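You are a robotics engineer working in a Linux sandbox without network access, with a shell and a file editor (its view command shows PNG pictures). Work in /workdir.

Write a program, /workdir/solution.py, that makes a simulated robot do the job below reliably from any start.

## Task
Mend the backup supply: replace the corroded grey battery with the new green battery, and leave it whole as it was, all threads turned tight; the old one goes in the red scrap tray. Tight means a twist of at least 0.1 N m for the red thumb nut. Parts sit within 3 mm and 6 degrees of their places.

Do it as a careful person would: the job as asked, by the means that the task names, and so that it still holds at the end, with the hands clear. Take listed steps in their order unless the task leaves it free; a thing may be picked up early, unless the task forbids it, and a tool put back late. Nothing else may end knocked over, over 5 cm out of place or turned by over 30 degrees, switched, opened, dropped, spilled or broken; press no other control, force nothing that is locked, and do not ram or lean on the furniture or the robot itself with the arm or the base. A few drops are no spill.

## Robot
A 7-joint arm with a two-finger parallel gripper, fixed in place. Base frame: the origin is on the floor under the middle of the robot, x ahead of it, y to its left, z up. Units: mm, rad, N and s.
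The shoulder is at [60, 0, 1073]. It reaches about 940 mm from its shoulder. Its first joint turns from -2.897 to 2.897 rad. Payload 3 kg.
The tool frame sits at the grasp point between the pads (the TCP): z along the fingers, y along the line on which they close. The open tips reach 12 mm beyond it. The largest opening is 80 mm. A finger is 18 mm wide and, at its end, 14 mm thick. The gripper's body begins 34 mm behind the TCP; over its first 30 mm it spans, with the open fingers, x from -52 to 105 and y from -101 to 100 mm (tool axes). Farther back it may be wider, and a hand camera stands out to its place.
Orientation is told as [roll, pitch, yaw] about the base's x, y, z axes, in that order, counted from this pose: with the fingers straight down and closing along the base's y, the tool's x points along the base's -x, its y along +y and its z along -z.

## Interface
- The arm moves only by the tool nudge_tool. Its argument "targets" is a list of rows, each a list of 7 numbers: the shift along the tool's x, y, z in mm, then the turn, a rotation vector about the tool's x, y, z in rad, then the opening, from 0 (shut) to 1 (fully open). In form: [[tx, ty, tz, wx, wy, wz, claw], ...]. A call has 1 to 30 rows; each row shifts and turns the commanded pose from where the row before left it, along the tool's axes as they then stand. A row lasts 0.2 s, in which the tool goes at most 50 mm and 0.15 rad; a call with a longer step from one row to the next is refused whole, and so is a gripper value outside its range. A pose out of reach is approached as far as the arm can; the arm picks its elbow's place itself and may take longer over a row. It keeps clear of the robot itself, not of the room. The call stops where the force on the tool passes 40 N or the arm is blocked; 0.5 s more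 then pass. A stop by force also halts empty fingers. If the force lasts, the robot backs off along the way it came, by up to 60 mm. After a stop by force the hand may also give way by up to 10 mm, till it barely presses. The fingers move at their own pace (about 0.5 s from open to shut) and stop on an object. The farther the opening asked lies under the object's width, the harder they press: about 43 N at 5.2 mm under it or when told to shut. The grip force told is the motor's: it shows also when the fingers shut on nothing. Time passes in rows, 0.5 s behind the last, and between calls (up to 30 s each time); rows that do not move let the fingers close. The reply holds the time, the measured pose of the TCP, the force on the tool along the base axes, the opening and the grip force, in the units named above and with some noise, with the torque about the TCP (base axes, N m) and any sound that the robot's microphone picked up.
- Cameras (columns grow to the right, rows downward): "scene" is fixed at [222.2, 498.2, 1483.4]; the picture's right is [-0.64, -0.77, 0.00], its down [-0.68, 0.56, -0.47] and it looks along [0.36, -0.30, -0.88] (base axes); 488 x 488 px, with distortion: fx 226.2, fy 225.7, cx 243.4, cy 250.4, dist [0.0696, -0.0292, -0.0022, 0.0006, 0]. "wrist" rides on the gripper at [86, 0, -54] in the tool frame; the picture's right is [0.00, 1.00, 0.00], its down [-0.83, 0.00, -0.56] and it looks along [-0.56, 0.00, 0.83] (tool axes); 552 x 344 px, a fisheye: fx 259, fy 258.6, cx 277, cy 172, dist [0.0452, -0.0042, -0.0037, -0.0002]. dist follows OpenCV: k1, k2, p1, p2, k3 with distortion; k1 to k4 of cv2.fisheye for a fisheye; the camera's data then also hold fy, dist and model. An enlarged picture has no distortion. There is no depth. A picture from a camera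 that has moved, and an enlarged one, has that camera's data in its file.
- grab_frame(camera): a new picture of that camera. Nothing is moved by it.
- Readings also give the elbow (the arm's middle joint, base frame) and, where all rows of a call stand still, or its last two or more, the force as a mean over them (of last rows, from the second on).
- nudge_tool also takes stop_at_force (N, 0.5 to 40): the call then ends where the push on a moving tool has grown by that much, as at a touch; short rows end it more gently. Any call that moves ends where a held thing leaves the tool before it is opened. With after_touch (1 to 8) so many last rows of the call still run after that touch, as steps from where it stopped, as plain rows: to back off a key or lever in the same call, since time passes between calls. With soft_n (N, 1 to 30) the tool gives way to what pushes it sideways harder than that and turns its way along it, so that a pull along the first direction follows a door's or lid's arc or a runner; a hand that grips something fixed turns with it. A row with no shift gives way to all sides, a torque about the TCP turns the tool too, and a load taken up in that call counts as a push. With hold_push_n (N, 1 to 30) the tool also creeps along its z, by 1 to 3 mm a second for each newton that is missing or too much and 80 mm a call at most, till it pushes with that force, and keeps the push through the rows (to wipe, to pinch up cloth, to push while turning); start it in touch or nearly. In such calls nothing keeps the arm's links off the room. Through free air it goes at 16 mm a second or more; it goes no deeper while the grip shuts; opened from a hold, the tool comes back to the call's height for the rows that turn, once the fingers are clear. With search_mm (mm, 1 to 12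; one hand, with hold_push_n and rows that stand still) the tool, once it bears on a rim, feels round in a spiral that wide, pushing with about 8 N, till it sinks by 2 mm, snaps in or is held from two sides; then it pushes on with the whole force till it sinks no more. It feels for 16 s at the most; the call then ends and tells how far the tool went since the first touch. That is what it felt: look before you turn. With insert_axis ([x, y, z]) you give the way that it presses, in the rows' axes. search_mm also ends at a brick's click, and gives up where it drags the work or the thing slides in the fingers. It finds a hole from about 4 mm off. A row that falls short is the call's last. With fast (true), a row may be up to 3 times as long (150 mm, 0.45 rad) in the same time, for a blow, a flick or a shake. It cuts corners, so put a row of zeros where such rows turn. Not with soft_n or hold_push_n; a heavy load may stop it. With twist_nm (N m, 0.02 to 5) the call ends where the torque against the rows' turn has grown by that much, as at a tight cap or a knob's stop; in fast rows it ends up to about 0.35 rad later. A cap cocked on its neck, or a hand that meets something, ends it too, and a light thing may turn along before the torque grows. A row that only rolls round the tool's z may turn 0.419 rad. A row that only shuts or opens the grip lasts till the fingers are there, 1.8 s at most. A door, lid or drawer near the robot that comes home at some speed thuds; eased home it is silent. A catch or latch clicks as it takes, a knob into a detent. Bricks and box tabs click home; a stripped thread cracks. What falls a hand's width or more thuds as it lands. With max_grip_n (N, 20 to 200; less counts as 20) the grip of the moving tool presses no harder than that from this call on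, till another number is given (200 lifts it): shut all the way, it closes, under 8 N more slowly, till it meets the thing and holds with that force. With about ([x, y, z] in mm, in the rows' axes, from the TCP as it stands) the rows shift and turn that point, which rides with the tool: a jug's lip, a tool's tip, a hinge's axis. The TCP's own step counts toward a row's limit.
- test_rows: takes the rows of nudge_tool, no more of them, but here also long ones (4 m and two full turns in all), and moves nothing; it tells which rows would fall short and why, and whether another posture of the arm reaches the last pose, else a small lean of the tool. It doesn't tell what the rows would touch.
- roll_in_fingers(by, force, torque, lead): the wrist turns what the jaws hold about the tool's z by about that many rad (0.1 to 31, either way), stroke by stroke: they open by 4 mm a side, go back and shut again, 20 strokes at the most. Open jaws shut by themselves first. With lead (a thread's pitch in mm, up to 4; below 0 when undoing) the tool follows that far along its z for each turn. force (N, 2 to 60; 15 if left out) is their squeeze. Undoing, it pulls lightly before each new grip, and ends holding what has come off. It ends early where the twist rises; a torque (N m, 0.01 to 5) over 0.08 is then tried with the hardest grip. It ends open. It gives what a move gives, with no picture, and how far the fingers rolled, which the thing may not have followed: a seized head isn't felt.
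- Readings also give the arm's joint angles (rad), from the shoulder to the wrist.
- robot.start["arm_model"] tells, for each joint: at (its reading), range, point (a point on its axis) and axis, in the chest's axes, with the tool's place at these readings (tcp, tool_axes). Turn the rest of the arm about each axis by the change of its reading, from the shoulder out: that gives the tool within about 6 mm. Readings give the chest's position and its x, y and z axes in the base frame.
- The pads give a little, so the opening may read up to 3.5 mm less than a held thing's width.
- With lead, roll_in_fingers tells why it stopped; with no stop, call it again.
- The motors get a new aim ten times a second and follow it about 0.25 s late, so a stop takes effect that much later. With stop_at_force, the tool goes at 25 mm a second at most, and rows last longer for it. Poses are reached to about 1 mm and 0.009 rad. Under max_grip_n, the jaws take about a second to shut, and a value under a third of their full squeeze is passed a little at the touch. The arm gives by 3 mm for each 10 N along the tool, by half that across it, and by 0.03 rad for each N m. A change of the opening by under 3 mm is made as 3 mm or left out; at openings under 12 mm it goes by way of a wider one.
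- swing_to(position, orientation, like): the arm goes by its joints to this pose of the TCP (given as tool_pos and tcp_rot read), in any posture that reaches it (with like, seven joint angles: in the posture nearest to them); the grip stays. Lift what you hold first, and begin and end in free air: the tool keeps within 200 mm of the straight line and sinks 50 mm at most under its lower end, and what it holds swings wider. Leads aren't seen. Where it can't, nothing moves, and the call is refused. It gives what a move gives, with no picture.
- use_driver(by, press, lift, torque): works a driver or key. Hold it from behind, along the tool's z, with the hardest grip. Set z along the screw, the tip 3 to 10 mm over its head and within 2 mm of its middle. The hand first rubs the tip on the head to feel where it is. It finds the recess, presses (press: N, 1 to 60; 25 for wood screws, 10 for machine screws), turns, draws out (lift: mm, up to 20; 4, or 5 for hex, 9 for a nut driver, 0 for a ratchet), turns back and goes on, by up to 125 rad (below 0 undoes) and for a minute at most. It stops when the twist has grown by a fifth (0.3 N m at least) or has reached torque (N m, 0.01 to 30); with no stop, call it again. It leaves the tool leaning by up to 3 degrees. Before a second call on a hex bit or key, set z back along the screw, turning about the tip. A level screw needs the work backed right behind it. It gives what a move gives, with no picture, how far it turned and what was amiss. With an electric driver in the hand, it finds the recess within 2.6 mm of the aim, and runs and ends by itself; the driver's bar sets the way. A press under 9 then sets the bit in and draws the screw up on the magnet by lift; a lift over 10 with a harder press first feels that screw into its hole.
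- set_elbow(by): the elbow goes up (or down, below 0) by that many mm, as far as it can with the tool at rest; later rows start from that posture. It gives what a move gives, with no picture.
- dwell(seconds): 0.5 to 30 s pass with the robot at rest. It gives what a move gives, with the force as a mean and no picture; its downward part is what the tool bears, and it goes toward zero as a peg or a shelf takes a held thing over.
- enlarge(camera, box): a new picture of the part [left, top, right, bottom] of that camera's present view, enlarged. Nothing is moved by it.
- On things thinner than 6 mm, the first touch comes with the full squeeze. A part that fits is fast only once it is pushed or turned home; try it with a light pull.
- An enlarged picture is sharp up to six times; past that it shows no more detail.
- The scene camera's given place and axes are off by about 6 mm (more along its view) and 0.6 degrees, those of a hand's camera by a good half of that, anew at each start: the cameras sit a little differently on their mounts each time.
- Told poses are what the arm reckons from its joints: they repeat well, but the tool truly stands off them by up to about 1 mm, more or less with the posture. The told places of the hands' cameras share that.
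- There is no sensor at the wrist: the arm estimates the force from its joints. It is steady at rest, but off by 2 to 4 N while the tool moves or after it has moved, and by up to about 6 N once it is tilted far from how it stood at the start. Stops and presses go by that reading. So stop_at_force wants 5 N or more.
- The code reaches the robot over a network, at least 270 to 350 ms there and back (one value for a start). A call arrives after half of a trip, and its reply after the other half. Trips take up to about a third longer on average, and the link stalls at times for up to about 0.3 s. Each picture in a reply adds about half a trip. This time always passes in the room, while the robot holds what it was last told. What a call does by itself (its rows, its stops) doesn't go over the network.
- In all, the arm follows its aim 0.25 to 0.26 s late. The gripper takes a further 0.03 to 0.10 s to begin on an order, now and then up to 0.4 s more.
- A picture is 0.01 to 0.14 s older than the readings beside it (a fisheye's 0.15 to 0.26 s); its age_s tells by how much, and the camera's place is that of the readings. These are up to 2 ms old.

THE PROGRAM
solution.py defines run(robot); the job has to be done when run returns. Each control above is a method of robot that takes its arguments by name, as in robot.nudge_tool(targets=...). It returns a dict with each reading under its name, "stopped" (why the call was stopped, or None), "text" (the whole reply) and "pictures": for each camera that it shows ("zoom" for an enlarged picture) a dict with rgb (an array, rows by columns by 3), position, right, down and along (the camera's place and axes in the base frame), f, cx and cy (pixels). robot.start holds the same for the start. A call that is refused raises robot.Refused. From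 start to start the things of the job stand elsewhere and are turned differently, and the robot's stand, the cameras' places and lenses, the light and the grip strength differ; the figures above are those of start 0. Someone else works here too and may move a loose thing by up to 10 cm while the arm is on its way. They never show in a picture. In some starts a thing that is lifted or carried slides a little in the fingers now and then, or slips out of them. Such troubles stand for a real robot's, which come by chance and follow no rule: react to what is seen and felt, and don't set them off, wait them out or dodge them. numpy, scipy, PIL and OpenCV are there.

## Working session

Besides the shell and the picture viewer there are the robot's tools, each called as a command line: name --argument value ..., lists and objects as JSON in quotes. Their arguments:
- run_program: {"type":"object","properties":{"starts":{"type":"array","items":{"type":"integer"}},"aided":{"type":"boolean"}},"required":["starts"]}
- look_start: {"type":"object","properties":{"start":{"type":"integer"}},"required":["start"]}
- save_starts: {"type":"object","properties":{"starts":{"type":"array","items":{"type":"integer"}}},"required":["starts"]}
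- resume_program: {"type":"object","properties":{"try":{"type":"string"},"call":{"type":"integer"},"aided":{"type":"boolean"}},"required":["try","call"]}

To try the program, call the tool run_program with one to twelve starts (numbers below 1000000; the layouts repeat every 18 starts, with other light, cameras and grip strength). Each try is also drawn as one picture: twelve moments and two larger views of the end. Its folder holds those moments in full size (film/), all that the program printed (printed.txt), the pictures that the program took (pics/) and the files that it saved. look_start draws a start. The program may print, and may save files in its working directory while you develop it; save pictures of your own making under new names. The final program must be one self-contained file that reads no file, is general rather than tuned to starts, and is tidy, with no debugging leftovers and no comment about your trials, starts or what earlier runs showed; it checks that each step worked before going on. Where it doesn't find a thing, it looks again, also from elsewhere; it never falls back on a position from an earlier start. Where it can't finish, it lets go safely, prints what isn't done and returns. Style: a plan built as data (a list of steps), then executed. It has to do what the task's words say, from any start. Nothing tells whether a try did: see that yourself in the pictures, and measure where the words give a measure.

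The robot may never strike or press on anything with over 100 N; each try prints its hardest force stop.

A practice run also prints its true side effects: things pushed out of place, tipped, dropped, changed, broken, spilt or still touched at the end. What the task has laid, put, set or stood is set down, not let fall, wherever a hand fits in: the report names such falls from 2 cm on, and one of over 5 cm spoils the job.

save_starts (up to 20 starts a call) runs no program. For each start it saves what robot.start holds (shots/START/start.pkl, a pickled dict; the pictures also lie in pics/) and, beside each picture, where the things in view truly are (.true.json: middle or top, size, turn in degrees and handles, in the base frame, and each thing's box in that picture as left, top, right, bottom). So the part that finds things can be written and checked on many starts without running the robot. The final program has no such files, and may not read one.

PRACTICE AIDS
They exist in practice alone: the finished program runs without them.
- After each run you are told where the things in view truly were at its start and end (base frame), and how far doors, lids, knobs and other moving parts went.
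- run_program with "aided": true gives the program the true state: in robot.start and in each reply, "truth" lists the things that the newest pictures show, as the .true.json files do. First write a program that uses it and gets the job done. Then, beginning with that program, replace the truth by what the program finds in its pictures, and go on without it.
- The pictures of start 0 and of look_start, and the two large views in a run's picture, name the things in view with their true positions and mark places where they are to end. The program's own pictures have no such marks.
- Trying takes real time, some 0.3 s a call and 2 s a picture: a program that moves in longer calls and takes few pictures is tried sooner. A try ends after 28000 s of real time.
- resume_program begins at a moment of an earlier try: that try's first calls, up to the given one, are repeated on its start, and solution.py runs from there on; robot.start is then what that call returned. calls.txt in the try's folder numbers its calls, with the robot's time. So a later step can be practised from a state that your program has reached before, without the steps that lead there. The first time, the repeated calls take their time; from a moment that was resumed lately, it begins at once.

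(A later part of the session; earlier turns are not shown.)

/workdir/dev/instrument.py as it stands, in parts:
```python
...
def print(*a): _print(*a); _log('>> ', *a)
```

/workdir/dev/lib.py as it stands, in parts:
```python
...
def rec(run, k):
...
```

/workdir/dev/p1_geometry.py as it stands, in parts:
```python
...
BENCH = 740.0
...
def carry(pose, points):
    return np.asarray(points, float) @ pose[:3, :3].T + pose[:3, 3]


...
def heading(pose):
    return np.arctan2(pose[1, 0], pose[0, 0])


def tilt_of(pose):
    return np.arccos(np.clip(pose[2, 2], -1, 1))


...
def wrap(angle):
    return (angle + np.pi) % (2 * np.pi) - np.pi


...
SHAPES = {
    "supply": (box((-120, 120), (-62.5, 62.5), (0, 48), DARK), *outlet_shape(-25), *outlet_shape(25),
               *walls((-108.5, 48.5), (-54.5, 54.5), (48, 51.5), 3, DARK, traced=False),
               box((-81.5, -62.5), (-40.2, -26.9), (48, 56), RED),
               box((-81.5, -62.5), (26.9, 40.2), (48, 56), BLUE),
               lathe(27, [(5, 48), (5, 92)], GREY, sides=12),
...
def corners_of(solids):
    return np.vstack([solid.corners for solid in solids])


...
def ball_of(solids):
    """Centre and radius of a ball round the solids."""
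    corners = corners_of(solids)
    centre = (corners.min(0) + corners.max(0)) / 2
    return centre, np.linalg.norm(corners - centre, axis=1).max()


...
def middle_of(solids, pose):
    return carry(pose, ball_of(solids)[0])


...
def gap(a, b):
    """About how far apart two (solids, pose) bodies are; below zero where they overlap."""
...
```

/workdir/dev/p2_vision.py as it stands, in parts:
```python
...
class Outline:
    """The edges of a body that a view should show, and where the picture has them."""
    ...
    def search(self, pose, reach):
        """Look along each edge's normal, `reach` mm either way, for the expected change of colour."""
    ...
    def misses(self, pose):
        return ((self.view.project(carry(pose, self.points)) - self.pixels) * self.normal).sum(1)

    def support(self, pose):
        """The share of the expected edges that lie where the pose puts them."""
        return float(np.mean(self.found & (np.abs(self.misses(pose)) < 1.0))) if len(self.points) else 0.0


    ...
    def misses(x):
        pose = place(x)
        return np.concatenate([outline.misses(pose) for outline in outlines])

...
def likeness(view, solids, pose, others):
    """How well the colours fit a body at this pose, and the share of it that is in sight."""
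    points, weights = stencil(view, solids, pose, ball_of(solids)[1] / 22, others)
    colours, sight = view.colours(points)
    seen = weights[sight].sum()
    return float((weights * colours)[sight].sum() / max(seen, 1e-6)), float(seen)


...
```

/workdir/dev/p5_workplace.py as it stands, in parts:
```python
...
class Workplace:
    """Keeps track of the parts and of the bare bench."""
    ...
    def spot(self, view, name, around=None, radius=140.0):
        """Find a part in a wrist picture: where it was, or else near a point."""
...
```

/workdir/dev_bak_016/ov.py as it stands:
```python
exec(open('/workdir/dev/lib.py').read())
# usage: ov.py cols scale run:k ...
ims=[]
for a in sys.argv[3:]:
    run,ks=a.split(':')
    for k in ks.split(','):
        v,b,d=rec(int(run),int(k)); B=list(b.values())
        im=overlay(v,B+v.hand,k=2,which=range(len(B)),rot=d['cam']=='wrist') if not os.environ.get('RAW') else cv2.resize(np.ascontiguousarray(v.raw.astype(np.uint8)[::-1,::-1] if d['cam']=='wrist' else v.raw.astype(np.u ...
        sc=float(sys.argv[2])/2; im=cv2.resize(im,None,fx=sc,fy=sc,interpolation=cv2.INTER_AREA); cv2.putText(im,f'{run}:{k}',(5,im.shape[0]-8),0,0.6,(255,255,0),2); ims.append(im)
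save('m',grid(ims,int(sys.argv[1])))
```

```bash
cd /workdir && grep -n "DROP cover" runs/035_start77/log.txt runs/035_start79/log.txt | cut -c1-200; sed -n '/== put the cover on/,$p' runs/035_start77/log.txt | grep -v "match" | sed -e 's/ M\[[^]]*\]//; s/j357 \[[^]]*\]//; s/nudge //' | cut -c1-200 | head -70
```

```text
runs/035_start77/log.txt:522:>>  DROP cover at [545.1 386.5 872.1|-0.0 0.0 -44.9] in supply [-17.8 -8.8 132.2|0.0 0.0 1.5]
runs/035_start79/log.txt:533:>>  DROP cover at [506.5 -160.9 872.1|0.0 0.1 -82.3] in supply [15.0 0.0 132.2|-0.0 0.0 -0.0]
== put the cover on (call 279, t 784.9)
      grasp cover [-3.0 0.0 62.0|0.0 0.0 180.0] w16 posture [512.17   0.     0.54  -0.6 ] (0.1s)
  #280 t789.2 {'n': 14, 'sum': [-213.21, -163.37, -0.27, -0.0, -0.0, 1.29], 'o': 35} -> [257.5, 562.1, 883.4] [0.001, 0.0, 2.615] F[-3.0, 0.3, -0.6] w35.1   
  #281 t790.3 {'n': 1, 'sum': [0.0, 0.0, 0.0, -0.0, 0.0, 0.0], 'o': 36} -> [258.0, 562.3, 883.3] [0.0, 0.0, 2.616] F[-2.8, 0.5, -0.4] w35.1   {'mean force': [-2.73, 0.56, -0.29]}
  #282 picture 60 wrist
  #283 t793.9 {'stop_at_force': 8.0, 'n': 11, 'sum': [-0.21, 0.31, 53.43, -0.0, 0.0, 0.0], 'o': 36} -> [257.9, 562.7, 830.1] [0.0, 0.0, 2.616] F[-4.2, -0.9, -1.0] w35.1   
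  #284 picture 61 wrist
  #285 t797.4 {'stop_at_force': 8.0, 'n': 10, 'sum': [0.12, 0.27, 28.19, -0.0, -0.0, -0.0], 'o': 36} -> [257.4, 562.3, 801.5] [0.0, 0.002, 2.616] F[-4.3, 0.2, 0.3] w35.1   
  #286 t798.6 {'n': 1, 'sum': [-0.0, 0.0, 0.0, -0.0, -0.0, -0.0], 'o': 0} -> [257.5, 562.3, 801.5] [0.0, 0.0, 2.616] F[-4.5, -0.4, 1.3] w15.7   {'mean force': [-4.34, 0.08, 0.4]}
  #287 t801.8 {'n': 12, 'sum': [-0.0, 0.0, -16.0, 0.0, 0.0, 0.0], 'o': 0} -> [257.8, 562.1, 817.2] [0.0, 0.0, 2.616] F[-3.8, -0.3, -0.3] w15.7   
  #288 t804.5 {'n': 9, 'sum': [-0.0, 0.0, -116.59, 0.0, 0.0, 0.0], 'o': 0} -> [257.2, 562.3, 934.1] [0.0, 0.0, 2.616] F[-4.1, -0.6, -2.3] w15.7   
>>  DROP cover at [545.1 386.5 872.1|-0.0 0.0 -44.9] in supply [-17.8 -8.8 132.2|0.0 0.0 1.5]
  #289 t808.4 {'n': 15, 'sum': [360.55, -39.84, 0.78, -0.0, 0.0, 0.28], 'o': 30} -> [568.4, 373.6, 934.1] [0.004, 0.0, 2.337] F[-2.7, 1.0, -1.1] w29.7   
  #290 t809.6 {'n': 1, 'sum': [0.0, 0.0, 0.0, 0.0, 0.0, 0.0], 'o': 0} -> [568.6, 373.4, 934.0] [0.002, 0.0, 2.337] F[-2.7, 0.7, -1.1] w0.0   {'mean force': [-2.81, 0.91, -1.08], 'heard': 'thud, thud'}
!!  Trouble('the part has slipped out of the fingers')

>>  Tried to put the cover on, but the part has slipped out of the fingers.
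  #291 t810.6 {'n': 1, 'sum': [0.0, 0.0, 0.0, 0.0, 0.0, -0.0], 'o': 0} -> [568.6, 373.4, 934.0] [0.002, 0.0, 2.337] F[-2.7, 0.9, -1.1] w0.0   {'mean force': [-2.79, 0.93, -1.1]}
  #292 t815.3 {'n': 19, 'sum': [29.17, 32.85, -25.95, 0.0, -0.0, 1.71], 'o': 0} -> [530.2, 342.4, 960.0] [-0.003, -0.004, 0.625] F[-3.3, 0.6, 1.2] w0.0   
  #293 t816.4 set_e {'by': 150} -> [530.1, 342.3, 959.8] [-0.004, -0.003, 0.626] F[-3.5, 0.6, 1.3] w0.0   
  #294 picture 62 wrist
      spot cover True [727.1 617.4 838.7|-176.8 51.8 -123.4] (46.9s)
== put the cover on (call 294, t 816.4)
      grasp cover [-0.0 49.5 9.0|-164.5 0.0 0.0] w3 posture [714.24  -1.13   0.19  -1.34] (1.4s)
  #295 t848.0 set_e {'by': 150} -> [530.1, 342.4, 959.8] [-0.004, -0.003, 0.626] F[-3.5, 0.6, 1.2] w0.0   
  #296 t853.5 {'n': 23, 'sum': [-125.98, -21.21, 58.01, 0.32, -0.27, -1.67], 'o': 0} -> [587.5, 481.4, 928.3] [-0.469, 0.065, 2.276] F[-3.3, -0.6, 0.2] w0.0   
  #297 t859.0 {'n': 23, 'sum': [4.61, -105.02, 102.95, 0.23, 0.35, -1.67], 'o': 0} -> [644.5, 620.5, 895.0] [0.323, 0.902, -2.155] F[-1.2, -1.9, -1.7] w0.0   
  #298 t860.1 set_e {'by': 150} -> [644.6, 620.4, 895.3] [0.321, 0.903, -2.157] F[-1.4, -1.9, -1.6] w0.0   
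  #299 t861.4 {'n': 1, 'sum': [0.0, -0.0, -0.0, 0.0, 0.0, -0.0], 'o': 23} -> [644.6, 620.4, 895.3] [0.321, 0.903, -2.157] F[-1.4, -1.8, -1.5] w23.0   {'mean force': [-1.32, -1.91, -1.56]}
  #300 picture 63 wrist
      spot cover False [727.1 617.4 838.7|-176.8 51.8 -123.4] (9.4s)
  #301 t872.4 set_e {'by': 150} -> [644.7, 620.3, 895.3] [0.321, 0.903, -2.157] F[-1.4, -2.0, -1.6] w23.0   
  #302 t877.9 {'n': 23, 'sum': [-6.98, 50.26, -72.89, -0.22, -0.36, 1.61], 'o': 23} -> [604.3, 545.5, 927.8] [-0.463, 0.092, 2.335] F[-1.6, -1.2, -0.1] w23.0   
  #303 t883.4 {'n': 23, 'sum': [63.18, 28.15, -49.24, -0.35, 0.24, 1.61], 'o': 23} -> [563.6, 471.5, 960.8] [-0.007, 0.0, 0.752] F[-3.3, 0.4, 1.8] w23.0   
  #304 t884.5 set_e {'by': 150} -> [563.7, 471.5, 960.8] [-0.007, 0.0, 0.752] F[-3.2, 0.6, 1.7] w23.0   
  #305 picture 64 wrist
      spot cover True [533.3 390.6 812.1|0.0 0.0 -46.5] (15.6s)
      grasp cover [-3.0 0.0 62.0|0.0 0.0 180.0] w16 posture [525.58   0.     0.71  -0.85] (0.1s)
  #306 t901.8 set_e {'by': 150} -> [563.7, 471.5, 960.8] [-0.007, 0.0, 0.752] F[-3.2, 0.5, 1.7] w23.0   
  #307 t906.1 {'n': 17, 'sum': [73.04, 22.98, 16.82, -0.0, -0.0, -1.58], 'o': 23} -> [531.5, 393.0, 944.4] [0.0, -0.007, 2.327] F[-2.9, -0.1, -2.2] w23.0   
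  #308 t907.4 {'n': 1, 'sum': [0.0, 0.0, 0.0, 0.0, 0.0, -0.0], 'o': 36} -> [531.4, 393.0, 944.3] [0.0, -0.007, 2.325] F[-2.8, -0.1, -2.1] w35.9   {'mean force': [-2.9, -0.09, -2.13]}
  #309 picture 65 wrist
      spot cover True [699.7 528.9 918.0|-148.4 54.1 -120.8] (37.7s)
      grasp cover [-1.8 -49.5 9.6|180.0 36.0 -0.0] w3 posture [681.51  -0.47   0.77  -2.02] (0.2s)
  #310 t942.9 {'n': 21, 'sum': [144.91, -113.59, -8.66, 0.01, 0.46, -1.45], 'o': 36} -> [699.6, 496.0, 990.4] [0.339, 0.368, -2.442] F[-2.8, -1.5, -1.2] w35.9   
  #311 t944.1 {'n': 1, 'sum': [0.0, 0.0, 0.0, -0.0, 0.0, -0.0], 'o': 23} -> [699.6, 496.0, 990.7] [0.337, 0.368, -2.442] F[-2.7, -1.3, -1.2] w23.0   {'mean force': [-2.75, -1.54, -1.1]}
  #312 picture 66 wrist
      spot cover False [699.7 528.9 918.0|-148.4 54.1 -120.8] (11.4s)
  #313 t960.9 {'n': 20, 'sum': [-45.88, 32.1, -3.92, -0.01, -0.22, 1.55], 'o': 23} -> [647.8, 464.4, 975.6] [-0.19, 0.162, 2.215] F[-2.5, 0.8, -2.3] w23.0   
  #314 t965.8 {'n': 20, 'sum': [30.7, 46.05, 8.76, -0.22, 0.01, 1.55], 'o': 23} -> [596.0, 433.9, 960.3] [0.0, -0.005, 0.681] F[-3.5, -0.6, -1.6] w23.0   
  #315 t966.9 set_e {'by': 150} -> [596.0, 434.0, 960.4] [0.0, -0.005, 0.681] F[-3.5, -0.8, -1.7] w23.0   
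  #316 picture 67 wrist
      grasp cover [-1.5 -49.5 9.4|180.0 30.0 -0.0] w3 posture [679.67  -0.48   0.72  -2.05] (0.3s)
  #317 t969.8 set_e {'by': 150} -> [596.0, 434.0, 960.4] [0.0, -0.005, 0.681] F[-3.3, -0.7, -1.7] w23.0   
  #318 t974.7 {'n': 20, 'sum': [-33.79, -46.08, -11.78, 0.23, -0.02, -1.56], 'o': 23} -> [651.2, 463.7, 979.0] [-0.206, 0.164, 2.229] F[-3.1, 0.9, -0.1] w23.0   
  #319 t979.5 {'n': 20, 'sum': [46.82, -34.71, 3.01, 0.02, 0.23, -1.56], 'o': 23} -> [705.5, 493.4, 997.7] [0.346, 0.403, -2.405] F[-1.6, -0.7, -0.9] w23.0   
  #320 t980.6 {'n': 1, 'sum': [0.0, -0.0, -0.0, -0.0, -0.0, 0.0], 'o': 23} -> [705.4, 493.4, 997.5] [0.346, 0.403, -2.407] F[-1.7, -0.6, -1.0] w23.0   {'mean force': [-1.64, -0.71, -0.9]}
  #321 picture 68 wrist
      spot cover False [705.9 527.9 926.1|-150.5 50.5 -122.2] (12.9s)
  #322 t998.9 {'n': 20, 'sum': [-48.76, 31.51, -3.53, -0.03, -0.24, 1.56], 'o': 23} -> [652.1, 462.3, 978.3] [-0.199, 0.166, 2.229] F[-3.3, -1.8, -1.3] w23.0   
  #323 t1003.7 {'n': 20, 'sum': [30.69, 48.08, 11.16, -0.24, 0.02, 1.56], 'o': 23} -> [598.4, 431.5, 960.1] [0.0, -0.002, 0.681] F[-2.5, 1.2, -0.6] w23.0   
  #324 t1004.8 set_e {'by': 150} -> [598.4, 431.4, 960.1] [0.0, -0.002, 0.681] F[-2.6, 1.3, -0.7] w23.0   
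  #325 picture 69 wrist
      spot cover True [554.5 330.7 810.7|-87.0 -1.5 -137.3] (18.1s)
      grasp cover [-8.0 -2.2 62.7|0.0 -18.0 90.0] w51 posture [644.7    0.91   1.65   1.45] (0.1s)
  #326 t1024.7 set_e {'by': 150} -> [598.4, 431.4, 960.1] [0.0, -0.002, 0.681] F[-2.5, 1.1, -0.8] w23.0   
  #327 t1031.5 {'n': 30, 'sum': [-43.48, -168.75, -45.19, -0.73, 0.81, 1.53], 'o': 23} -> [647.4, 242.1, 906.8] [-0.085, 1.199, -0.909] F[-5.4, 1.0, -0.2] w23.0   
  #328 t1033.0 {'n': 1, 'sum': [0.0, 0.0, 0.0, 0.0, 0.0, -0.0], 'o': 71} -> [647.4, 241.9, 906.6] [-0.087, 1.201, -0.909] F[-5.7, 1.1, -0.5] w71.0   {'mean force': [-5.65, 1.1, -0.56]}
  #329 picture 70 wrist
      spot cover False [554.5 330.7 810.7|-87.0 -1.5 -137.3] (17.2s)
```

```bash
cd /workdir && python3 dev/ev.py 035 79 270 345 | cut -c1-200 | head -70
```

```text
   #274 p56 cover 12.0 q 0.42 [514.3 -173.0 832.7|-77.7 -10.2 101.9] err -24.5 -8.7 7.5 yaw -179.1 tilt 9
    spot cover False [539.5 -217.8 849.5|89.2 -80.4 -77.8] (32.3s)
   #278 p57 cover 8.563949706058605 q 0.92 [642.1 -215.5 894.2|93.8 35.2 -3.0] err 131.1 -75.8 60.4 yaw 76.0 tilt 9
    spot cover True [639.4 -211.6 896.3|95.3 35.1 -0.2] (49.2s)
    grasp cover [-10.2 -0.0 62.7|-8.0 -18.0 -0.0] w16 posture [647.74   1.03   1.8    0.56] (0.2s)
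   #281 p58 cover 8.563949706058605 q 0.53 [516.1 -186.5 808.8|3.0 30.7 -82.4] err 8.5 -31.1 4.7 yaw -3.4 tilt 9
    spot cover False [639.4 -211.6 896.3|95.3 35.1 -0.2] (14.5s)
   #283 p59 cover 12.0 q 0.85 [511.9 -174.5 787.8|0.0 -0.0 -81.6] err 3.9 -2.5 -11.7 yaw -2.6 tilt 9
    spot cover True [511.9 -174.5 787.8|0.0 -0.0 -81.6] (8.1s)
    grasp cover [-3.0 0.0 62.0|0.0 0.0 180.0] w16 posture [395.37   0.     0.46  -1.29] (0.1s)
   #286 p60 cover 12.0 q 0.91 [675.9 -194.0 908.6|-118.3 3.8 -94.0] err 196.5 -22.9 61.2 yaw -15.0 tilt 9
    spot cover True [675.9 -194.0 908.6|-118.3 3.8 -94.0] (45.0s)
    grasp cover [-73.5 -1.8 9.6|-172.0 36.0 90.0] w3 posture [473.22  -0.17   0.13  -2.27] (0.4s)
   #289 p61 cover 8.563949706058605 q 0.51 [508.1 -111.3 818.9|3.4 4.5 -75.1] err -1.2 57.7 19.3 yaw 3.9 tilt 9
    spot cover False [675.9 -194.0 908.6|-118.3 3.8 -94.0] (12.9s)
   #293 p62 cover 8.563949706058605 q 0.80 [496.5 -223.7 844.1|-90.1 7.4 7.7] err -15.9 -19.5 12.1 yaw 86.7 tilt 9
>>  Tried to put the cover on, but the fingers do not get round the cover.
   #297 p63 cover 8.563949706058605 q 0.61 [522.2 -166.0 809.8|35.1 9.3 -78.7] err -3.3 -1.9 4.0 yaw 0.3 tilt 9
    spot cover False [500.3 -226.1 839.4|-90.0 0.0 11.8] (50.6s)
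   #301 p64 cover 12.0 q 0.52 [509.4 -171.9 787.9|-0.0 -0.0 -79.9] err 1.4 0.1 -11.6 yaw -0.9 tilt 9
    spot cover False [500.3 -226.1 839.4|-90.0 0.0 11.8] (47.2s)
   #304 p65 cover 8.563949706058605 q 0.71 [507.2 -167.0 803.4|10.1 -9.7 101.3] err 5.9 0.8 3.0 yaw -179.7 tilt 9
    spot cover True [507.2 -167.0 803.4|10.1 -9.7 101.3] (36.6s)
== put the cover on (call 304, t 1140.3)
    grasp cover [-3.0 0.0 62.0|0.0 0.0 180.0] w16 posture [457.65   0.06   0.85   1.72] (0.1s)
   #309 p66 cover 12.0 q 0.60 [390.6 -182.1 886.9|24.7 -32.4 -40.3] err -138.3 -10.2 79.8 yaw 38.7 tilt 9
    spot cover True [509.7 -172.7 787.7|-0.0 0.0 -79.4] (38.7s)
    grasp cover [-3.0 0.0 62.0|0.0 0.0 0.0] w16 posture [392.62   0.     0.46   1.81] (0.1s)
   #314 p67 cover 12.0 q 0.78 [354.7 -174.7 950.6|107.8 26.8 126.4] err -125.7 12.1 109.8 yaw -154.6 tilt 9
    spot cover True [354.7 -174.7 950.6|107.8 26.8 126.4] (42.4s)
    grasp cover [-8.0 2.2 62.7|22.9 -18.0 -90.0] w51 posture [532.54  -0.45   2.01   0.94] (0.3s)
   #318 p68 cover 8.563949706058605 q 0.91 [521.7 -140.7 824.8|163.8 -85.4 -149.4] err -17.7 23.2 -9.7 yaw -70.4 tilt 9
    spot cover True [523.2 -144.5 822.0|-162.0 -83.5 177.8] (6.2s)
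    grasp cover [73.5 1.5 9.4|-172.0 30.0 -90.0] w3 posture [548.55  -0.78   1.8    2.01] (0.5s)
   #322 p69 cover 12.0 q 0.87 [507.5 -164.8 800.9|-0.6 9.7 -79.1] err 0.9 1.9 0.9 yaw -0.1 tilt 9
    spot cover True [507.5 -164.8 800.9|-0.6 9.7 -79.1] (30.8s)
    grasp cover [-3.0 0.0 62.0|0.0 0.0 180.0] w16 posture [416.31   0.22   0.66  -1.55] (0.1s)
   #326 p70 cover 8.563949706058605 q 0.89 [682.4 -204.4 903.2|117.0 -6.5 88.4] err 203.4 -31.5 56.5 yaw 167.4 tilt 9
    spot cover True [681.4 -200.8 905.5|119.3 -2.9 84.9] (41.8s)
>>  Tried to put the cover on, but the fingers do not get round the cover.
   #330 p71 cover 8.563949706058605 q 0.63 [485.1 -152.6 850.7|-170.4 -42.4 8.1] err -2.3 27.7 -5.0 yaw 87.1 tilt 9
    spot cover False [681.4 -200.8 905.5|119.3 -2.9 84.9] (12.9s)
   #335 p72 cover 8.563949706058605 q 0.51 [510.2 -156.8 791.7|-7.1 -16.7 91.3] err -1.6 5.8 -9.4 yaw 170.3 tilt 9
    spot cover False [681.4 -200.8 905.5|119.3 -2.9 84.9] (10.9s)
   #339 p73 cover 8.563949706058605 q 0.84 [517.7 -155.1 834.7|-176.3 36.7 99.8] err 10.9 -2.6 -23.3 yaw 178.8 tilt 9
    spot cover True [517.7 -155.1 834.7|-176.3 36.7 99.8] (11.9s)
== put the cover on (call 339, t 1403.2)
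    grasp cover [-1.8 49.5 9.6|180.0 36.0 -0.0] w3 posture [452.94  -0.06   0.54  -1.16] (0.2s)
   #342 p74 cover 12.0 q 0.81 [679.2 -231.3 892.9|80.8 -27.6 108.2] err 202.4 -51.5 65.6 yaw -172.8 tilt 9
    spot cover True [679.2 -231.3 892.9|80.8 -27.6 108.2] (28.2s)
    grasp cover [73.5 1.8 9.6|157.1 36.0 -90.0] w3 posture [531.03   1.53   1.35   2.07] (0.5s)
```

```bash
cd /workdir && cat dev/ov.py; python3 dev/ov.py 3 0.8 35.79:56,57,59,60,65,69
```

```text
exec(open('/workdir/dev/lib.py').read())
# usage: ov.py cols scale run.start:k,k ...
ims=[]
for a in sys.argv[3:]:
    run,ks=a.split(':'); r,s=run.split('.')
    for k in ks.split(','):
        v,b,d=rec('/workdir/runs/%03d_start%s'%(int(r),s),int(k)); B=list(b.values())
        im=overlay(v,B+v.hand,k=2,which=range(len(B)),rot=d['cam']=='wrist') if not os.environ.get('RAW') else cv2.resize(np.ascontiguousarray(v.raw.astype(np.uint8)[::-1,::-1] if d['cam']=='wrist' else v.raw.astype(np.uint8)),None,fx=2,fy=2)
        if d['cam']!='wrist': im=cv2.resize(im,(688,688),interpolation=cv2.INTER_AREA)
        sc=float(sys.argv[2])/2; im=cv2.resize(im,None,fx=sc,fy=sc,interpolation=cv2.INTER_AREA); cv2.putText(im,f'{run}:{k}',(5,im.shape[0]-8),0,0.6,(255,255,0),2); ims.append(im)
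save('m',grid(ims,int(sys.argv[1])))
```

View /workdir/pics/m.png

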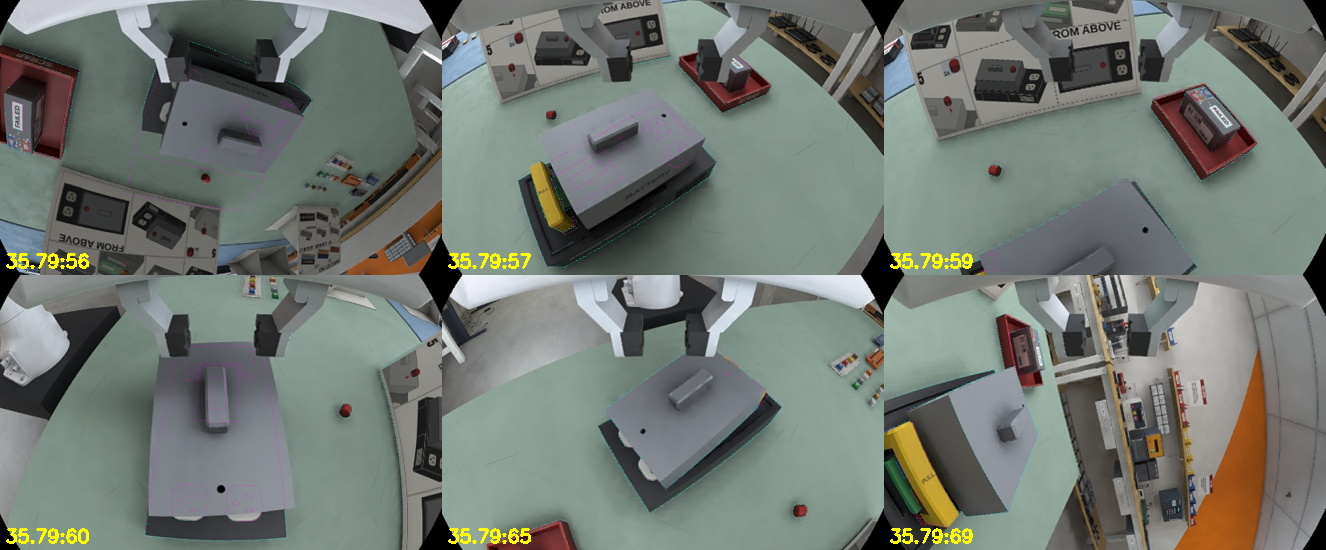

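```bash
cd /workdir && cat > dev/spotstats.py <<'EOF'
"""For every accepted spot of a loose part in drop runs: is it right, and what evidence was there?"""
exec(open('/workdir/dev/lib.py').read())
import glob,re,pickle
N={'nut':'red thumb nut','cover':'battery cover','link':'yellow battery link','old battery':'corroded grey battery','new battery':'new green battery'}
R=[]
for d in sorted(glob.glob('/workdir/runs/02[89]_*')+glob.glob('/workdir/runs/03[15]_*')):
    L=open(d+'/log.txt').read().splitlines(); pic=None; ks=[]
    for l in L:
        m=re.search(r'picture (\d+) wrist',l)
        if m: pic=int(m.group(1))
        m=re.search(r'match (nut|cover|link|old battery|new battery) reach',l)
        if m and (pic,m[1]) not in ks: ks.append((pic,m[1]))
    for k,name in ks:
        v,b,dd=rec(d,k)
        if name not in b or dd['after']['held']==name or name in dd['before']['loose'] and np.allclose(dd['before']['loose'][name],b[name][1],atol=1e-9): continue
        s,p=b[name]; others=[x for n,x in b.items() if n!=name and n!=dd['after']['held']]
        t=[x for x in dd['truth'] or [] if x['name']==N[name]]
        err=np.linalg.norm(middle_of(s,p)-t[0]['centre']) if t else 999
        o=Outline(v,s,p,others+v.hand); o.search(p,0); good=(o.found&(np.abs(o.misses(p))<1)) if len(o.points) else np.zeros(0,bool)
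        like,seen=likeness(v,s,p,others+v.hand)
        length=(good*2.5/o.scale).sum()/ball_of(s)[1] if len(good) else 0
        lift=min([carry(p,corners_of(s))[:,2].min()-BENCH]+[gap((s,p),x) for x in others])
        R.append((d[-11:],k,name,err,o.support(p),good.sum(),length,like,seen,lift,t[0]['tilt'] if t else -1))
pickle.dump(R,open('/tmp/spotstats.pkl','wb'))
for name in N:
    A=np.array([r[3:] for r in R if r[2]==name and r[3]<5]); print(name,len(A),'sup good len like seen lift'); print(np.percentile(A[:,1:7],[0,1,5,50,95,100],axis=0).round(2))
for r in R:
    if r[3]>=5: print(r[:3],np.round(r[3:],2).tolist())
EOF
timeout 570 python3 dev/spotstats.py
```

```text
nut 240 sup good len like seen lift
[[ 6.800e-01  1.800e+01  3.840e+00  4.400e-01  1.000e+00 -3.790e+00]
 [ 7.500e-01  2.078e+01  4.660e+00  4.800e-01  1.000e+00 -3.410e+00]
 [ 8.900e-01  2.400e+01  5.130e+00  5.200e-01  1.000e+00 -9.000e-01]
 [ 1.000e+00  3.600e+01  5.860e+00  6.200e-01  1.000e+00 -1.000e-02]
 [ 1.000e+00  5.600e+01  6.570e+00  8.400e-01  1.000e+00  3.000e-02]
 [ 1.000e+00  6.000e+01  7.510e+00  8.900e-01  1.000e+00  1.400e-01]]
cover 171 sup good len like seen lift
[[ 4.900e-01  1.080e+02  2.750e+00  5.400e-01  6.700e-01 -1.350e+00]
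 [ 5.500e-01  1.513e+02  2.830e+00  6.000e-01  9.700e-01 -1.250e+00]
 [ 7.100e-01  1.865e+02  3.160e+00  6.800e-01  9.800e-01 -1.110e+00]
 [ 8.800e-01  2.690e+02  4.830e+00  8.000e-01  1.000e+00  2.000e-02]
 [ 9.800e-01  3.105e+02  6.420e+00  8.400e-01  1.000e+00  3.700e-01]
 [ 1.000e+00  3.330e+02  7.700e+00  8.600e-01  1.000e+00  6.100e-01]]
link 345 sup good len like seen lift
[[ 5.700e-01  3.500e+01  1.200e+00  4.500e-01  2.500e-01 -3.990e+00]
 [ 6.600e-01  5.432e+01  2.050e+00  5.300e-01  6.200e-01 -3.630e+00]
 [ 7.700e-01  7.320e+01  2.470e+00  6.200e-01  1.000e+00 -8.300e-01]
 [ 9.600e-01  1.100e+02  4.310e+00  7.200e-01  1.000e+00 -3.000e-02]
 [ 1.000e+00  1.810e+02  7.390e+00  8.600e-01  1.000e+00  8.000e-02]
 [ 1.000e+00  2.380e+02  8.200e+00  9.100e-01  1.000e+00  1.610e+00]]
old battery 229 sup good len like seen lift
[[ 3.600e-01  7.400e+01  1.320e+00  4.200e-01  9.200e-01 -2.400e+01]
 [ 5.300e-01  8.520e+01  1.590e+00  4.400e-01  9.400e-01 -2.400e+01]
 [ 6.600e-01  1.068e+02  2.290e+00  5.000e-01  1.000e+00 -2.398e+01]
 [ 8.600e-01  1.740e+02  5.780e+00  6.500e-01  1.000e+00 -1.000e-01]
 [ 9.600e-01  3.110e+02  8.400e+00  7.800e-01  1.000e+00  2.400e-01]
 [ 1.000e+00  3.390e+02  9.090e+00  8.500e-01  1.000e+00  5.300e-01]]
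new battery 196 sup good len like seen lift
[[ 7.3000e-01  5.6000e+01  1.6100e+00  4.5000e-01  7.8000e-01 -2.3920e+01]
 [ 7.5000e-01  1.1575e+02  1.7600e+00  5.3000e-01  9.3000e-01 -2.3360e+01]
 [ 8.0000e-01  1.4875e+02  4.4700e+00  6.4000e-01  1.0000e+00 -3.8000e-01]
 [ 9.4000e-01  2.8250e+02  8.2300e+00  7.3000e-01  1.0000e+00  3.0000e-02]
 [ 1.0000e+00  3.8900e+02  1.1110e+01  7.9000e-01  1.0000e+00  3.7000e-01]
 [ 1.0000e+00  4.3500e+02  1.2660e+01  8.6000e-01  1.0000e+00  5.0000e-01]]
('028_start37', 10, 'nut') [999.0, 1.0, 27.0, 6.6, 0.53, 1.0, -0.0, -1.0]
('028_start37', 13, 'cover') [999.0, 0.84, 218.0, 6.36, 0.71, 1.0, -0.01, -1.0]
('028_start37', 16, 'link') [999.0, 0.95, 124.0, 7.94, 0.67, 1.0, -0.03, -1.0]
('028_start37', 19, 'old battery') [999.0, 0.56, 74.0, 3.1, 0.47, 1.0, -23.56, -1.0]
('028_start37', 20, 'old battery') [999.0, 0.95, 254.0, 6.79, 0.64, 1.0, -23.3, -1.0]
('028_start37', 21, 'old battery') [999.0, 0.9, 260.0, 6.73, 0.64, 1.0, -23.04, -1.0]
('028_start37', 22, 'old battery') [999.0, 0.94, 296.0, 5.82, 0.61, 1.0, -23.83, -1.0]
('028_start37', 25, 'old battery') [999.0, 0.81, 171.0, 7.32, 0.52, 1.0, -0.11, -1.0]
('028_start37', 26, 'new battery') [999.0, 0.78, 278.0, 8.62, 0.68, 1.0, -0.09, -1.0]
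('028_start37', 27, 'new battery') [999.0, 0.93, 427.0, 8.19, 0.73, 1.0, -0.1, -1.0]
('028_start37', 29, 'new battery') [999.0, 0.98, 312.0, 9.1, 0.73, 1.0, 0.03, -1.0]
('028_start37', 30, 'new battery') [999.0, 0.95, 281.0, 8.29, 0.81, 1.0, 0.14, -1.0]
('028_start37', 31, 'new battery') [999.0, 0.94, 367.0, 7.38, 0.77, 1.0, -0.01, -1.0]
('028_start37', 35, 'link') [999.0, 0.98, 168.0, 7.54, 0.7, 1.0, -0.01, -1.0]
('028_start37', 36, 'link') [999.0, 0.97, 193.0, 5.36, 0.7, 1.0, -0.09, -1.0]
('028_start37', 37, 'link') [999.0, 0.89, 112.0, 7.19, 0.68, 1.0, -0.02, -1.0]
('028_start37', 38, 'link') [999.0, 0.99, 167.0, 7.46, 0.71, 1.0, -0.09, -1.0]
('028_start37', 39, 'link') [999.0, 0.95, 178.0, 4.95, 0.7, 1.0, -0.28, -1.0]
('028_start37', 41, 'link') [999.0, 0.83, 87.0, 4.41, 0.67, 1.0, -0.04, -1.0]
('028_start37', 42, 'link') [999.0, 0.9, 70.0, 3.07, 0.72, 1.0, -0.03, -1.0]
('028_start37', 43, 'link') [999.0, 0.95, 104.0, 2.36, 0.74, 1.0, -0.2, -1.0]
('028_start37', 45, 'link') [999.0, 0.84, 96.0, 3.77, 0.8, 1.0, -0.04, -1.0]
('028_start37', 46, 'link') [999.0, 0.99, 108.0, 4.3, 0.82, 1.0, -0.01, -1.0]
('028_start37', 47, 'link') [999.0, 0.68, 102.0, 2.59, 0.83, 1.0, -0.22, -1.0]
('028_start37', 48, 'link') [999.0, 0.91, 105.0, 7.31, 0.63, 1.0, -0.01, -1.0]
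('028_start37', 49, 'link') [999.0, 0.98, 165.0, 7.4, 0.71, 1.0, -0.01, -1.0]
('028_start37', 50, 'link') [999.0, 0.99, 194.0, 5.33, 0.7, 1.0, -0.08, -1.0]
('028_start39', 21, 'link') [61.75, 0.86, 19.0, 1.06, 0.75, 1.0, -23.83, 21.0]
('028_start39', 33, 'old battery') [999.0, 0.85, 132.0, 6.02, 0.74, 1.0, -19.56, -1.0]
('028_start39', 34, 'old battery') [999.0, 0.84, 162.0, 4.4, 0.75, 1.0, -19.93, -1.0]
('028_start39', 35, 'old battery') [999.0, 0.81, 169.0, 2.98, 0.71, 1.0, -20.36, -1.0]
('028_start40', 10, 'nut') [5.86, 1.0, 35.0, 6.91, 0.82, 1.0, -6.77, 0.0]
('028_start40', 11, 'nut') [5.19, 0.93, 41.0, 5.76, 0.89, 1.0, -7.05, 0.0]
('028_start40', 27, 'old battery') [55.05, 0.71, 37.0, 2.0, 0.69, 1.0, -21.0, 60.0]
('028_start40', 28, 'old battery') [22.34, 0.4, 54.0, 2.19, 0.46, 1.0, -7.84, 60.0]
('028_start40', 31, 'old battery') [6.07, 0.58, 117.0, 2.49, 0.77, 1.0, -16.77, 60.0]
('028_start43', 10, 'nut') [5.37, 0.94, 32.0, 6.03, 0.75, 1.0, -7.1, 0.0]
('031_start49', 40, 'link') [999.0, 0.82, 87.0, 6.04, 0.65, 1.0, -0.08, -1.0]
('031_start49', 41, 'link') [999.0, 0.75, 93.0, 4.34, 0.67, 1.0, -0.01, -1.0]
('031_start49', 42, 'link') [999.0, 0.83, 184.0, 4.5, 0.7, 1.0, -0.26, -1.0]
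('031_start55', 54, 'link') [25.17, 1.0, 16.0, 1.26, 0.9, 1.0, 0.02, 152.0]
('031_start55', 56, 'link') [22.39, 0.81, 46.0, 2.42, 0.55, 1.0, -2.17, 152.0]
('035_start73', 36, 'old battery') [6.2, 0.93, 151.0, 5.81, 0.53, 1.0, -23.93, 0.0]
('035_start76', 40, 'link') [12.31, 0.85, 78.0, 2.23, 0.72, 1.0, -0.01, 90.0]
('035_start76', 41, 'link') [12.8, 0.89, 86.0, 3.37, 0.78, 1.0, -3.91, 90.0]
('035_start77', 62, 'cover') [1504.86, 0.88, 36.0, 1.68, 0.64, 1.0, 9.02, 157.0]
('035_start77', 64, 'cover') [1322.49, 0.8, 130.0, 2.28, 0.45, 0.63, -2.9, 157.0]
('035_start77', 65, 'cover') [1468.98, 1.0, 73.0, 1.78, 0.68, 0.25, 78.07, 157.0]
('035_start77', 67, 'cover') [1471.67, 1.0, 13.0, 0.31, 0.42, 0.67, 86.28, 157.0]
('035_start77', 69, 'cover') [1233.32, 0.88, 121.0, 2.15, 0.6, 0.45, -23.99, 157.0]
('035_start77', 73, 'cover') [1302.08, 0.8, 157.0, 3.56, 0.46, 0.95, -16.49, 157.0]
('035_start77', 74, 'cover') [1459.02, 0.86, 89.0, 2.1, 0.54, 0.38, 85.27, 157.0]
('035_start77', 76, 'cover') [1458.54, 1.0, 23.0, 0.51, 0.45, 0.45, 85.21, 157.0]
('035_start77', 78, 'cover') [1458.25, 0.96, 24.0, 0.5, 0.47, 0.43, 85.99, 157.0]
('035_start77', 80, 'cover') [1458.61, 1.0, 25.0, 0.53, 0.47, 0.42, 86.45, 157.0]
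('035_start77', 82, 'cover') [1458.4, 0.96, 25.0, 0.53, 0.47, 0.43, 86.19, 157.0]
('035_start77', 84, 'cover') [1458.25, 1.0, 25.0, 0.53, 0.46, 0.42, 85.97, 157.0]
('035_start77', 87, 'cover') [1457.83, 0.96, 24.0, 0.51, 0.47, 0.43, 85.62, 157.0]
('035_start77', 89, 'cover') [1458.47, 1.0, 25.0, 0.53, 0.46, 0.42, 86.31, 157.0]
('035_start77', 91, 'cover') [1458.32, 0.96, 25.0, 0.53, 0.47, 0.43, 86.11, 157.0]
('035_start77', 93, 'cover') [1458.06, 0.93, 25.0, 0.52, 0.49, 0.46, 85.69, 157.0]
('035_start77', 95, 'cover') [1458.23, 0.92, 23.0, 0.48, 0.46, 0.42, 85.97, 157.0]
('035_start77', 97, 'cover') [1458.48, 1.0, 23.0, 0.48, 0.46, 0.43, 86.36, 157.0]
('035_start77', 99, 'cover') [1457.94, 0.89, 25.0, 0.5, 0.49, 0.42, 86.3, 157.0]
('035_start77', 101, 'cover') [1457.93, 0.96, 27.0, 0.54, 0.5, 0.42, 86.28, 157.0]
('035_start77', 103, 'cover') [1457.83, 0.96, 25.0, 0.5, 0.5, 0.42, 86.19, 157.0]
('035_start77', 105, 'cover') [1458.05, 0.96, 27.0, 0.54, 0.51, 0.42, 86.52, 157.0]
('035_start77', 107, 'cover') [1457.98, 0.93, 27.0, 0.54, 0.51, 0.4, 86.44, 157.0]
('035_start77', 109, 'cover') [1458.42, 0.96, 23.0, 0.46, 0.51, 0.41, 87.02, 157.0]
('035_start77', 110, 'cover') [1458.39, 0.96, 24.0, 0.48, 0.51, 0.41, 86.94, 157.0]
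('035_start77', 112, 'cover') [1458.11, 0.93, 26.0, 0.52, 0.49, 0.42, 86.56, 157.0]
('035_start77', 114, 'cover') [1457.76, 0.92, 24.0, 0.48, 0.49, 0.42, 86.14, 157.0]
('035_start77', 116, 'cover') [1457.98, 0.96, 26.0, 0.52, 0.5, 0.41, 86.43, 157.0]
('035_start77', 118, 'cover') [1457.74, 0.96, 25.0, 0.5, 0.5, 0.42, 86.07, 157.0]
('035_start77', 120, 'cover') [1457.97, 0.96, 26.0, 0.52, 0.49, 0.43, 86.35, 157.0]
('035_start78', 35, 'old battery') [999.0, 0.95, 121.0, 5.67, 0.7, 1.0, -0.13, -1.0]
('035_start78', 36, 'old battery') [999.0, 0.86, 142.0, 6.38, 0.66, 1.0, -0.08, -1.0]
('035_start78', 37, 'old battery') [999.0, 0.87, 154.0, 4.38, 0.65, 1.0, -1.88, -1.0]
('035_start78', 39, 'old battery') [999.0, 0.93, 123.0, 5.74, 0.71, 1.0, -0.12, -1.0]
('035_start78', 40, 'old battery') [999.0, 0.95, 174.0, 4.92, 0.66, 1.0, -0.31, -1.0]
('035_start78', 41, 'old battery') [999.0, 0.83, 196.0, 3.74, 0.57, 1.0, -1.4, -1.0]
('035_start79', 54, 'cover') [18.01, 0.69, 157.0, 3.38, 0.6, 1.0, -1.97, 9.0]
('035_start79', 55, 'cover') [55.17, 0.96, 128.0, 1.14, 0.78, 0.71, -18.09, 9.0]
('035_start79', 57, 'cover') [160.53, 1.0, 52.0, 1.3, 0.54, 0.81, 48.3, 9.0]
('035_start79', 59, 'cover') [12.59, 0.83, 130.0, 2.58, 0.85, 0.65, -16.33, 9.0]
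('035_start79', 60, 'cover') [207.11, 0.99, 135.0, 2.75, 0.63, 0.29, 68.58, 9.0]
('035_start79', 62, 'cover') [27.45, 0.78, 51.0, 0.72, 0.79, 0.21, -1.67, 9.0]
('035_start79', 65, 'cover') [6.63, 0.79, 170.0, 3.76, 0.8, 1.0, -5.79, 9.0]
('035_start79', 66, 'cover') [11.97, 0.53, 142.0, 2.78, 0.72, 1.0, -16.44, 9.0]
('035_start79', 67, 'cover') [167.31, 0.86, 96.0, 1.64, 0.52, 0.23, 77.74, 9.0]
('035_start79', 68, 'cover') [27.98, 0.99, 75.0, 1.34, 0.8, 0.73, -23.85, 9.0]
('035_start79', 70, 'cover') [211.95, 0.93, 117.0, 2.47, 0.64, 0.28, 68.33, 9.0]
('035_start79', 73, 'cover') [25.87, 0.88, 52.0, 0.95, 0.78, 0.27, -23.94, 9.0]
('035_start79', 74, 'cover') [218.91, 0.88, 173.0, 2.51, 0.69, 0.2, 63.79, 9.0]
('035_start79', 76, 'cover') [50.38, 0.94, 48.0, 0.95, 0.8, 0.34, -23.93, 9.0]
('035_start79', 79, 'cover') [8.11, 0.71, 151.0, 3.5, 0.75, 1.0, -1.46, 9.0]
('035_start79', 80, 'cover') [72.48, 0.91, 125.0, 1.12, 0.73, 0.69, -15.22, 9.0]
('035_start79', 81, 'cover') [76.62, 0.72, 60.0, 1.86, 0.71, 1.0, -23.72, 9.0]
('035_start79', 83, 'cover') [205.48, 0.72, 83.0, 3.18, 0.51, 1.0, 43.3, 9.0]
('035_start79', 85, 'cover') [55.09, 0.73, 96.0, 1.67, 0.7, 0.35, -1.37, 9.0]
('035_start79', 86, 'cover') [208.57, 0.78, 109.0, 2.52, 0.64, 0.59, 80.93, 9.0]
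```

```bash
cd /workdir && cat > dev/respot.py <<'EOF'
"""respot.py RUN.START:name:k,k,... : run spot again on logged pictures; last = as logged, or from picture k0 with k<k0"""
exec(open('/workdir/dev/lib.py').read())
import pickle,time
N={'nut':'red thumb nut','cover':'battery cover','link':'yellow battery link','old battery':'corroded grey battery','new battery':'new green battery'}
def respot(d,name,k,k0=None,verbose=False):
    v,b,dd=rec(d,k); w=Workplace(None)
    st=(rec(d,k0)[2] if k0 else dd)['before']
    for key,val in st.items(): setattr(w,key,val)
    w.loose=dict(w.loose); w.confirmed=set(st['confirmed']) if k0 is None else set()
    t=[x for x in dd['truth'] or [] if x['name']==N[name]]
    def err(p): return 'err %.1f tilt %.0f/%s yaw %.0f'%(np.linalg.norm(middle_of(SHAPES[name],p)-t[0]['centre']),np.degrees(tilt_of(p)),t[0]['tilt'],np.degrees(wrap(heading(p)-np.radians(t[0]['yaw'])))) if t else ''
    best=[0]; m=w.match
    def mm(view,name,rough,reach):
        r=m(view,name,rough,reach); best[0]=max(best[0],r[0])
        if verbose: print('     %.1f q %.2f'%(reach,r[0]),err(r[1]))
        return r
    w.match=mm; t0=time.process_time(); ok=w.spot(v,name,None,260. if k0 else 140.)
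    print(d[-11:],k,name,ok,'q %.2f'%best[0],err(w.loose[name]) if ok else '','(%.0fs)'%(time.process_time()-t0),flush=True)
if __name__=='__main__':
    for a in sys.argv[1:]:
        run,name,ks=a.split(':'); r,s=run.split('.')
        for k in ks.split(','):
            vb=k.endswith('v'); k=k.rstrip('v').split('<')
            respot('/workdir/runs/%03d_start%s'%(int(r),s),name,int(k[0]),int(k[1]) if k[1:] else None,vb)
EOF
python3 dev/ev.py 035 79 255 273 | cut -c1-200; grep -A8 "picture 70 " runs/035_start79/log.txt | cut -c1-200; python3 dev/ov.py 2 1.1 35.79:54,69,70,79
```

```text
>>  DROP cover at [506.5 -160.9 872.1|0.0 0.1 -82.3] in supply [15.0 0.0 132.2|-0.0 0.0 -0.0]
>>  Tried to put the cover on, but the part has slipped out of the fingers.
   #265 p54 cover 8.563949706058605 q 0.71 [507.2 -173.6 848.4|-179.1 -9.8 101.5] err -2.4 3.7 -15.6 yaw -179.5 tilt 9
    spot cover True [498.9 -156.6 809.4|-2.5 4.2 -81.1] (57.5s)
== put the cover on (call 265, t 796.6)
    grasp cover [-3.0 0.0 62.0|0.0 0.0 180.0] w16 posture [397.21   0.07   0.61  -1.35] (0.1s)
   #268 p55 cover 8.563949706058605 q 0.88 [539.5 -217.8 849.5|89.2 -80.4 -77.8] err -0.4 -52.3 17.6 yaw 1.2 tilt 9
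    spot cover True [539.5 -217.8 849.5|89.2 -80.4 -77.8] (23.8s)
    grasp cover [-5.8 0.0 62.7|-22.9 -18.0 180.0] w16 posture [422.93   1.5    1.36   1.37] (0.4s)
  #326 picture 70 wrist
      match cover reach 4.0 q 0.03 sups 3/98 [512.4 -168.9 831.8|0.0 0.0 -85.0] moved 31.57 err 4.4 3.1 32.3 yaw -6.0 tilt 9 (0.2s)
      match cover reach 12.0 q 0.24 sups 23/24/99 [520.1 -173.1 831.8|-0.0 0.0 -75.2] moved 34.43 err 12.1 -1.1 32.3 yaw 3.8 tilt 9 (0.2s)
      match cover reach 12.0 q 0.16 sups 16 [516.9 -212.7 787.9|-0.0 -0.0 -79.4] moved 45.16 err 8.9 -40.7 -11.6 yaw -0.4 tilt 9 (0.1s)
      match cover reach 12.0 q 0.34 sups 35/34 [513.9 -210.8 787.8|-0.0 0.0 104.9] moved 44.03 err 5.9 -38.8 -11.7 yaw -176.1 tilt 9 (0.1s)
      match cover reach 12.0 q 0.17 sups 17 [534.3 -192.0 787.8|-0.0 -0.0 -167.7] moved 46.35 err 26.3 -20.0 -11.7 yaw -88.7 tilt 9 (0.1s)
      match cover reach 12.0 q 0.23 sups 20/23 [533.3 -190.2 787.8|0.0 0.0 14.9] moved 45.88 err 25.3 -18.2 -11.7 yaw 93.9 tilt 9 (0.1s)
      match cover reach 8.563949706058605 q 0.53 sups 35/34/63/61 [514.9 -204.3 794.1|-0.5 -9.7 101.4] moved 7.95 err 7.7 -37.7 -5.9 yaw -179.6 tilt 9 (0.2s)
      match cover reach 8.563949706058605 q 0.48 sups 35/34/49/56 [520.7 -234.6 788.7|0.1 -9.8 101.4] moved 27.37 err 13.9 -68.1 -11.3 yaw -179.6 tilt 9 (0.2s)
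```

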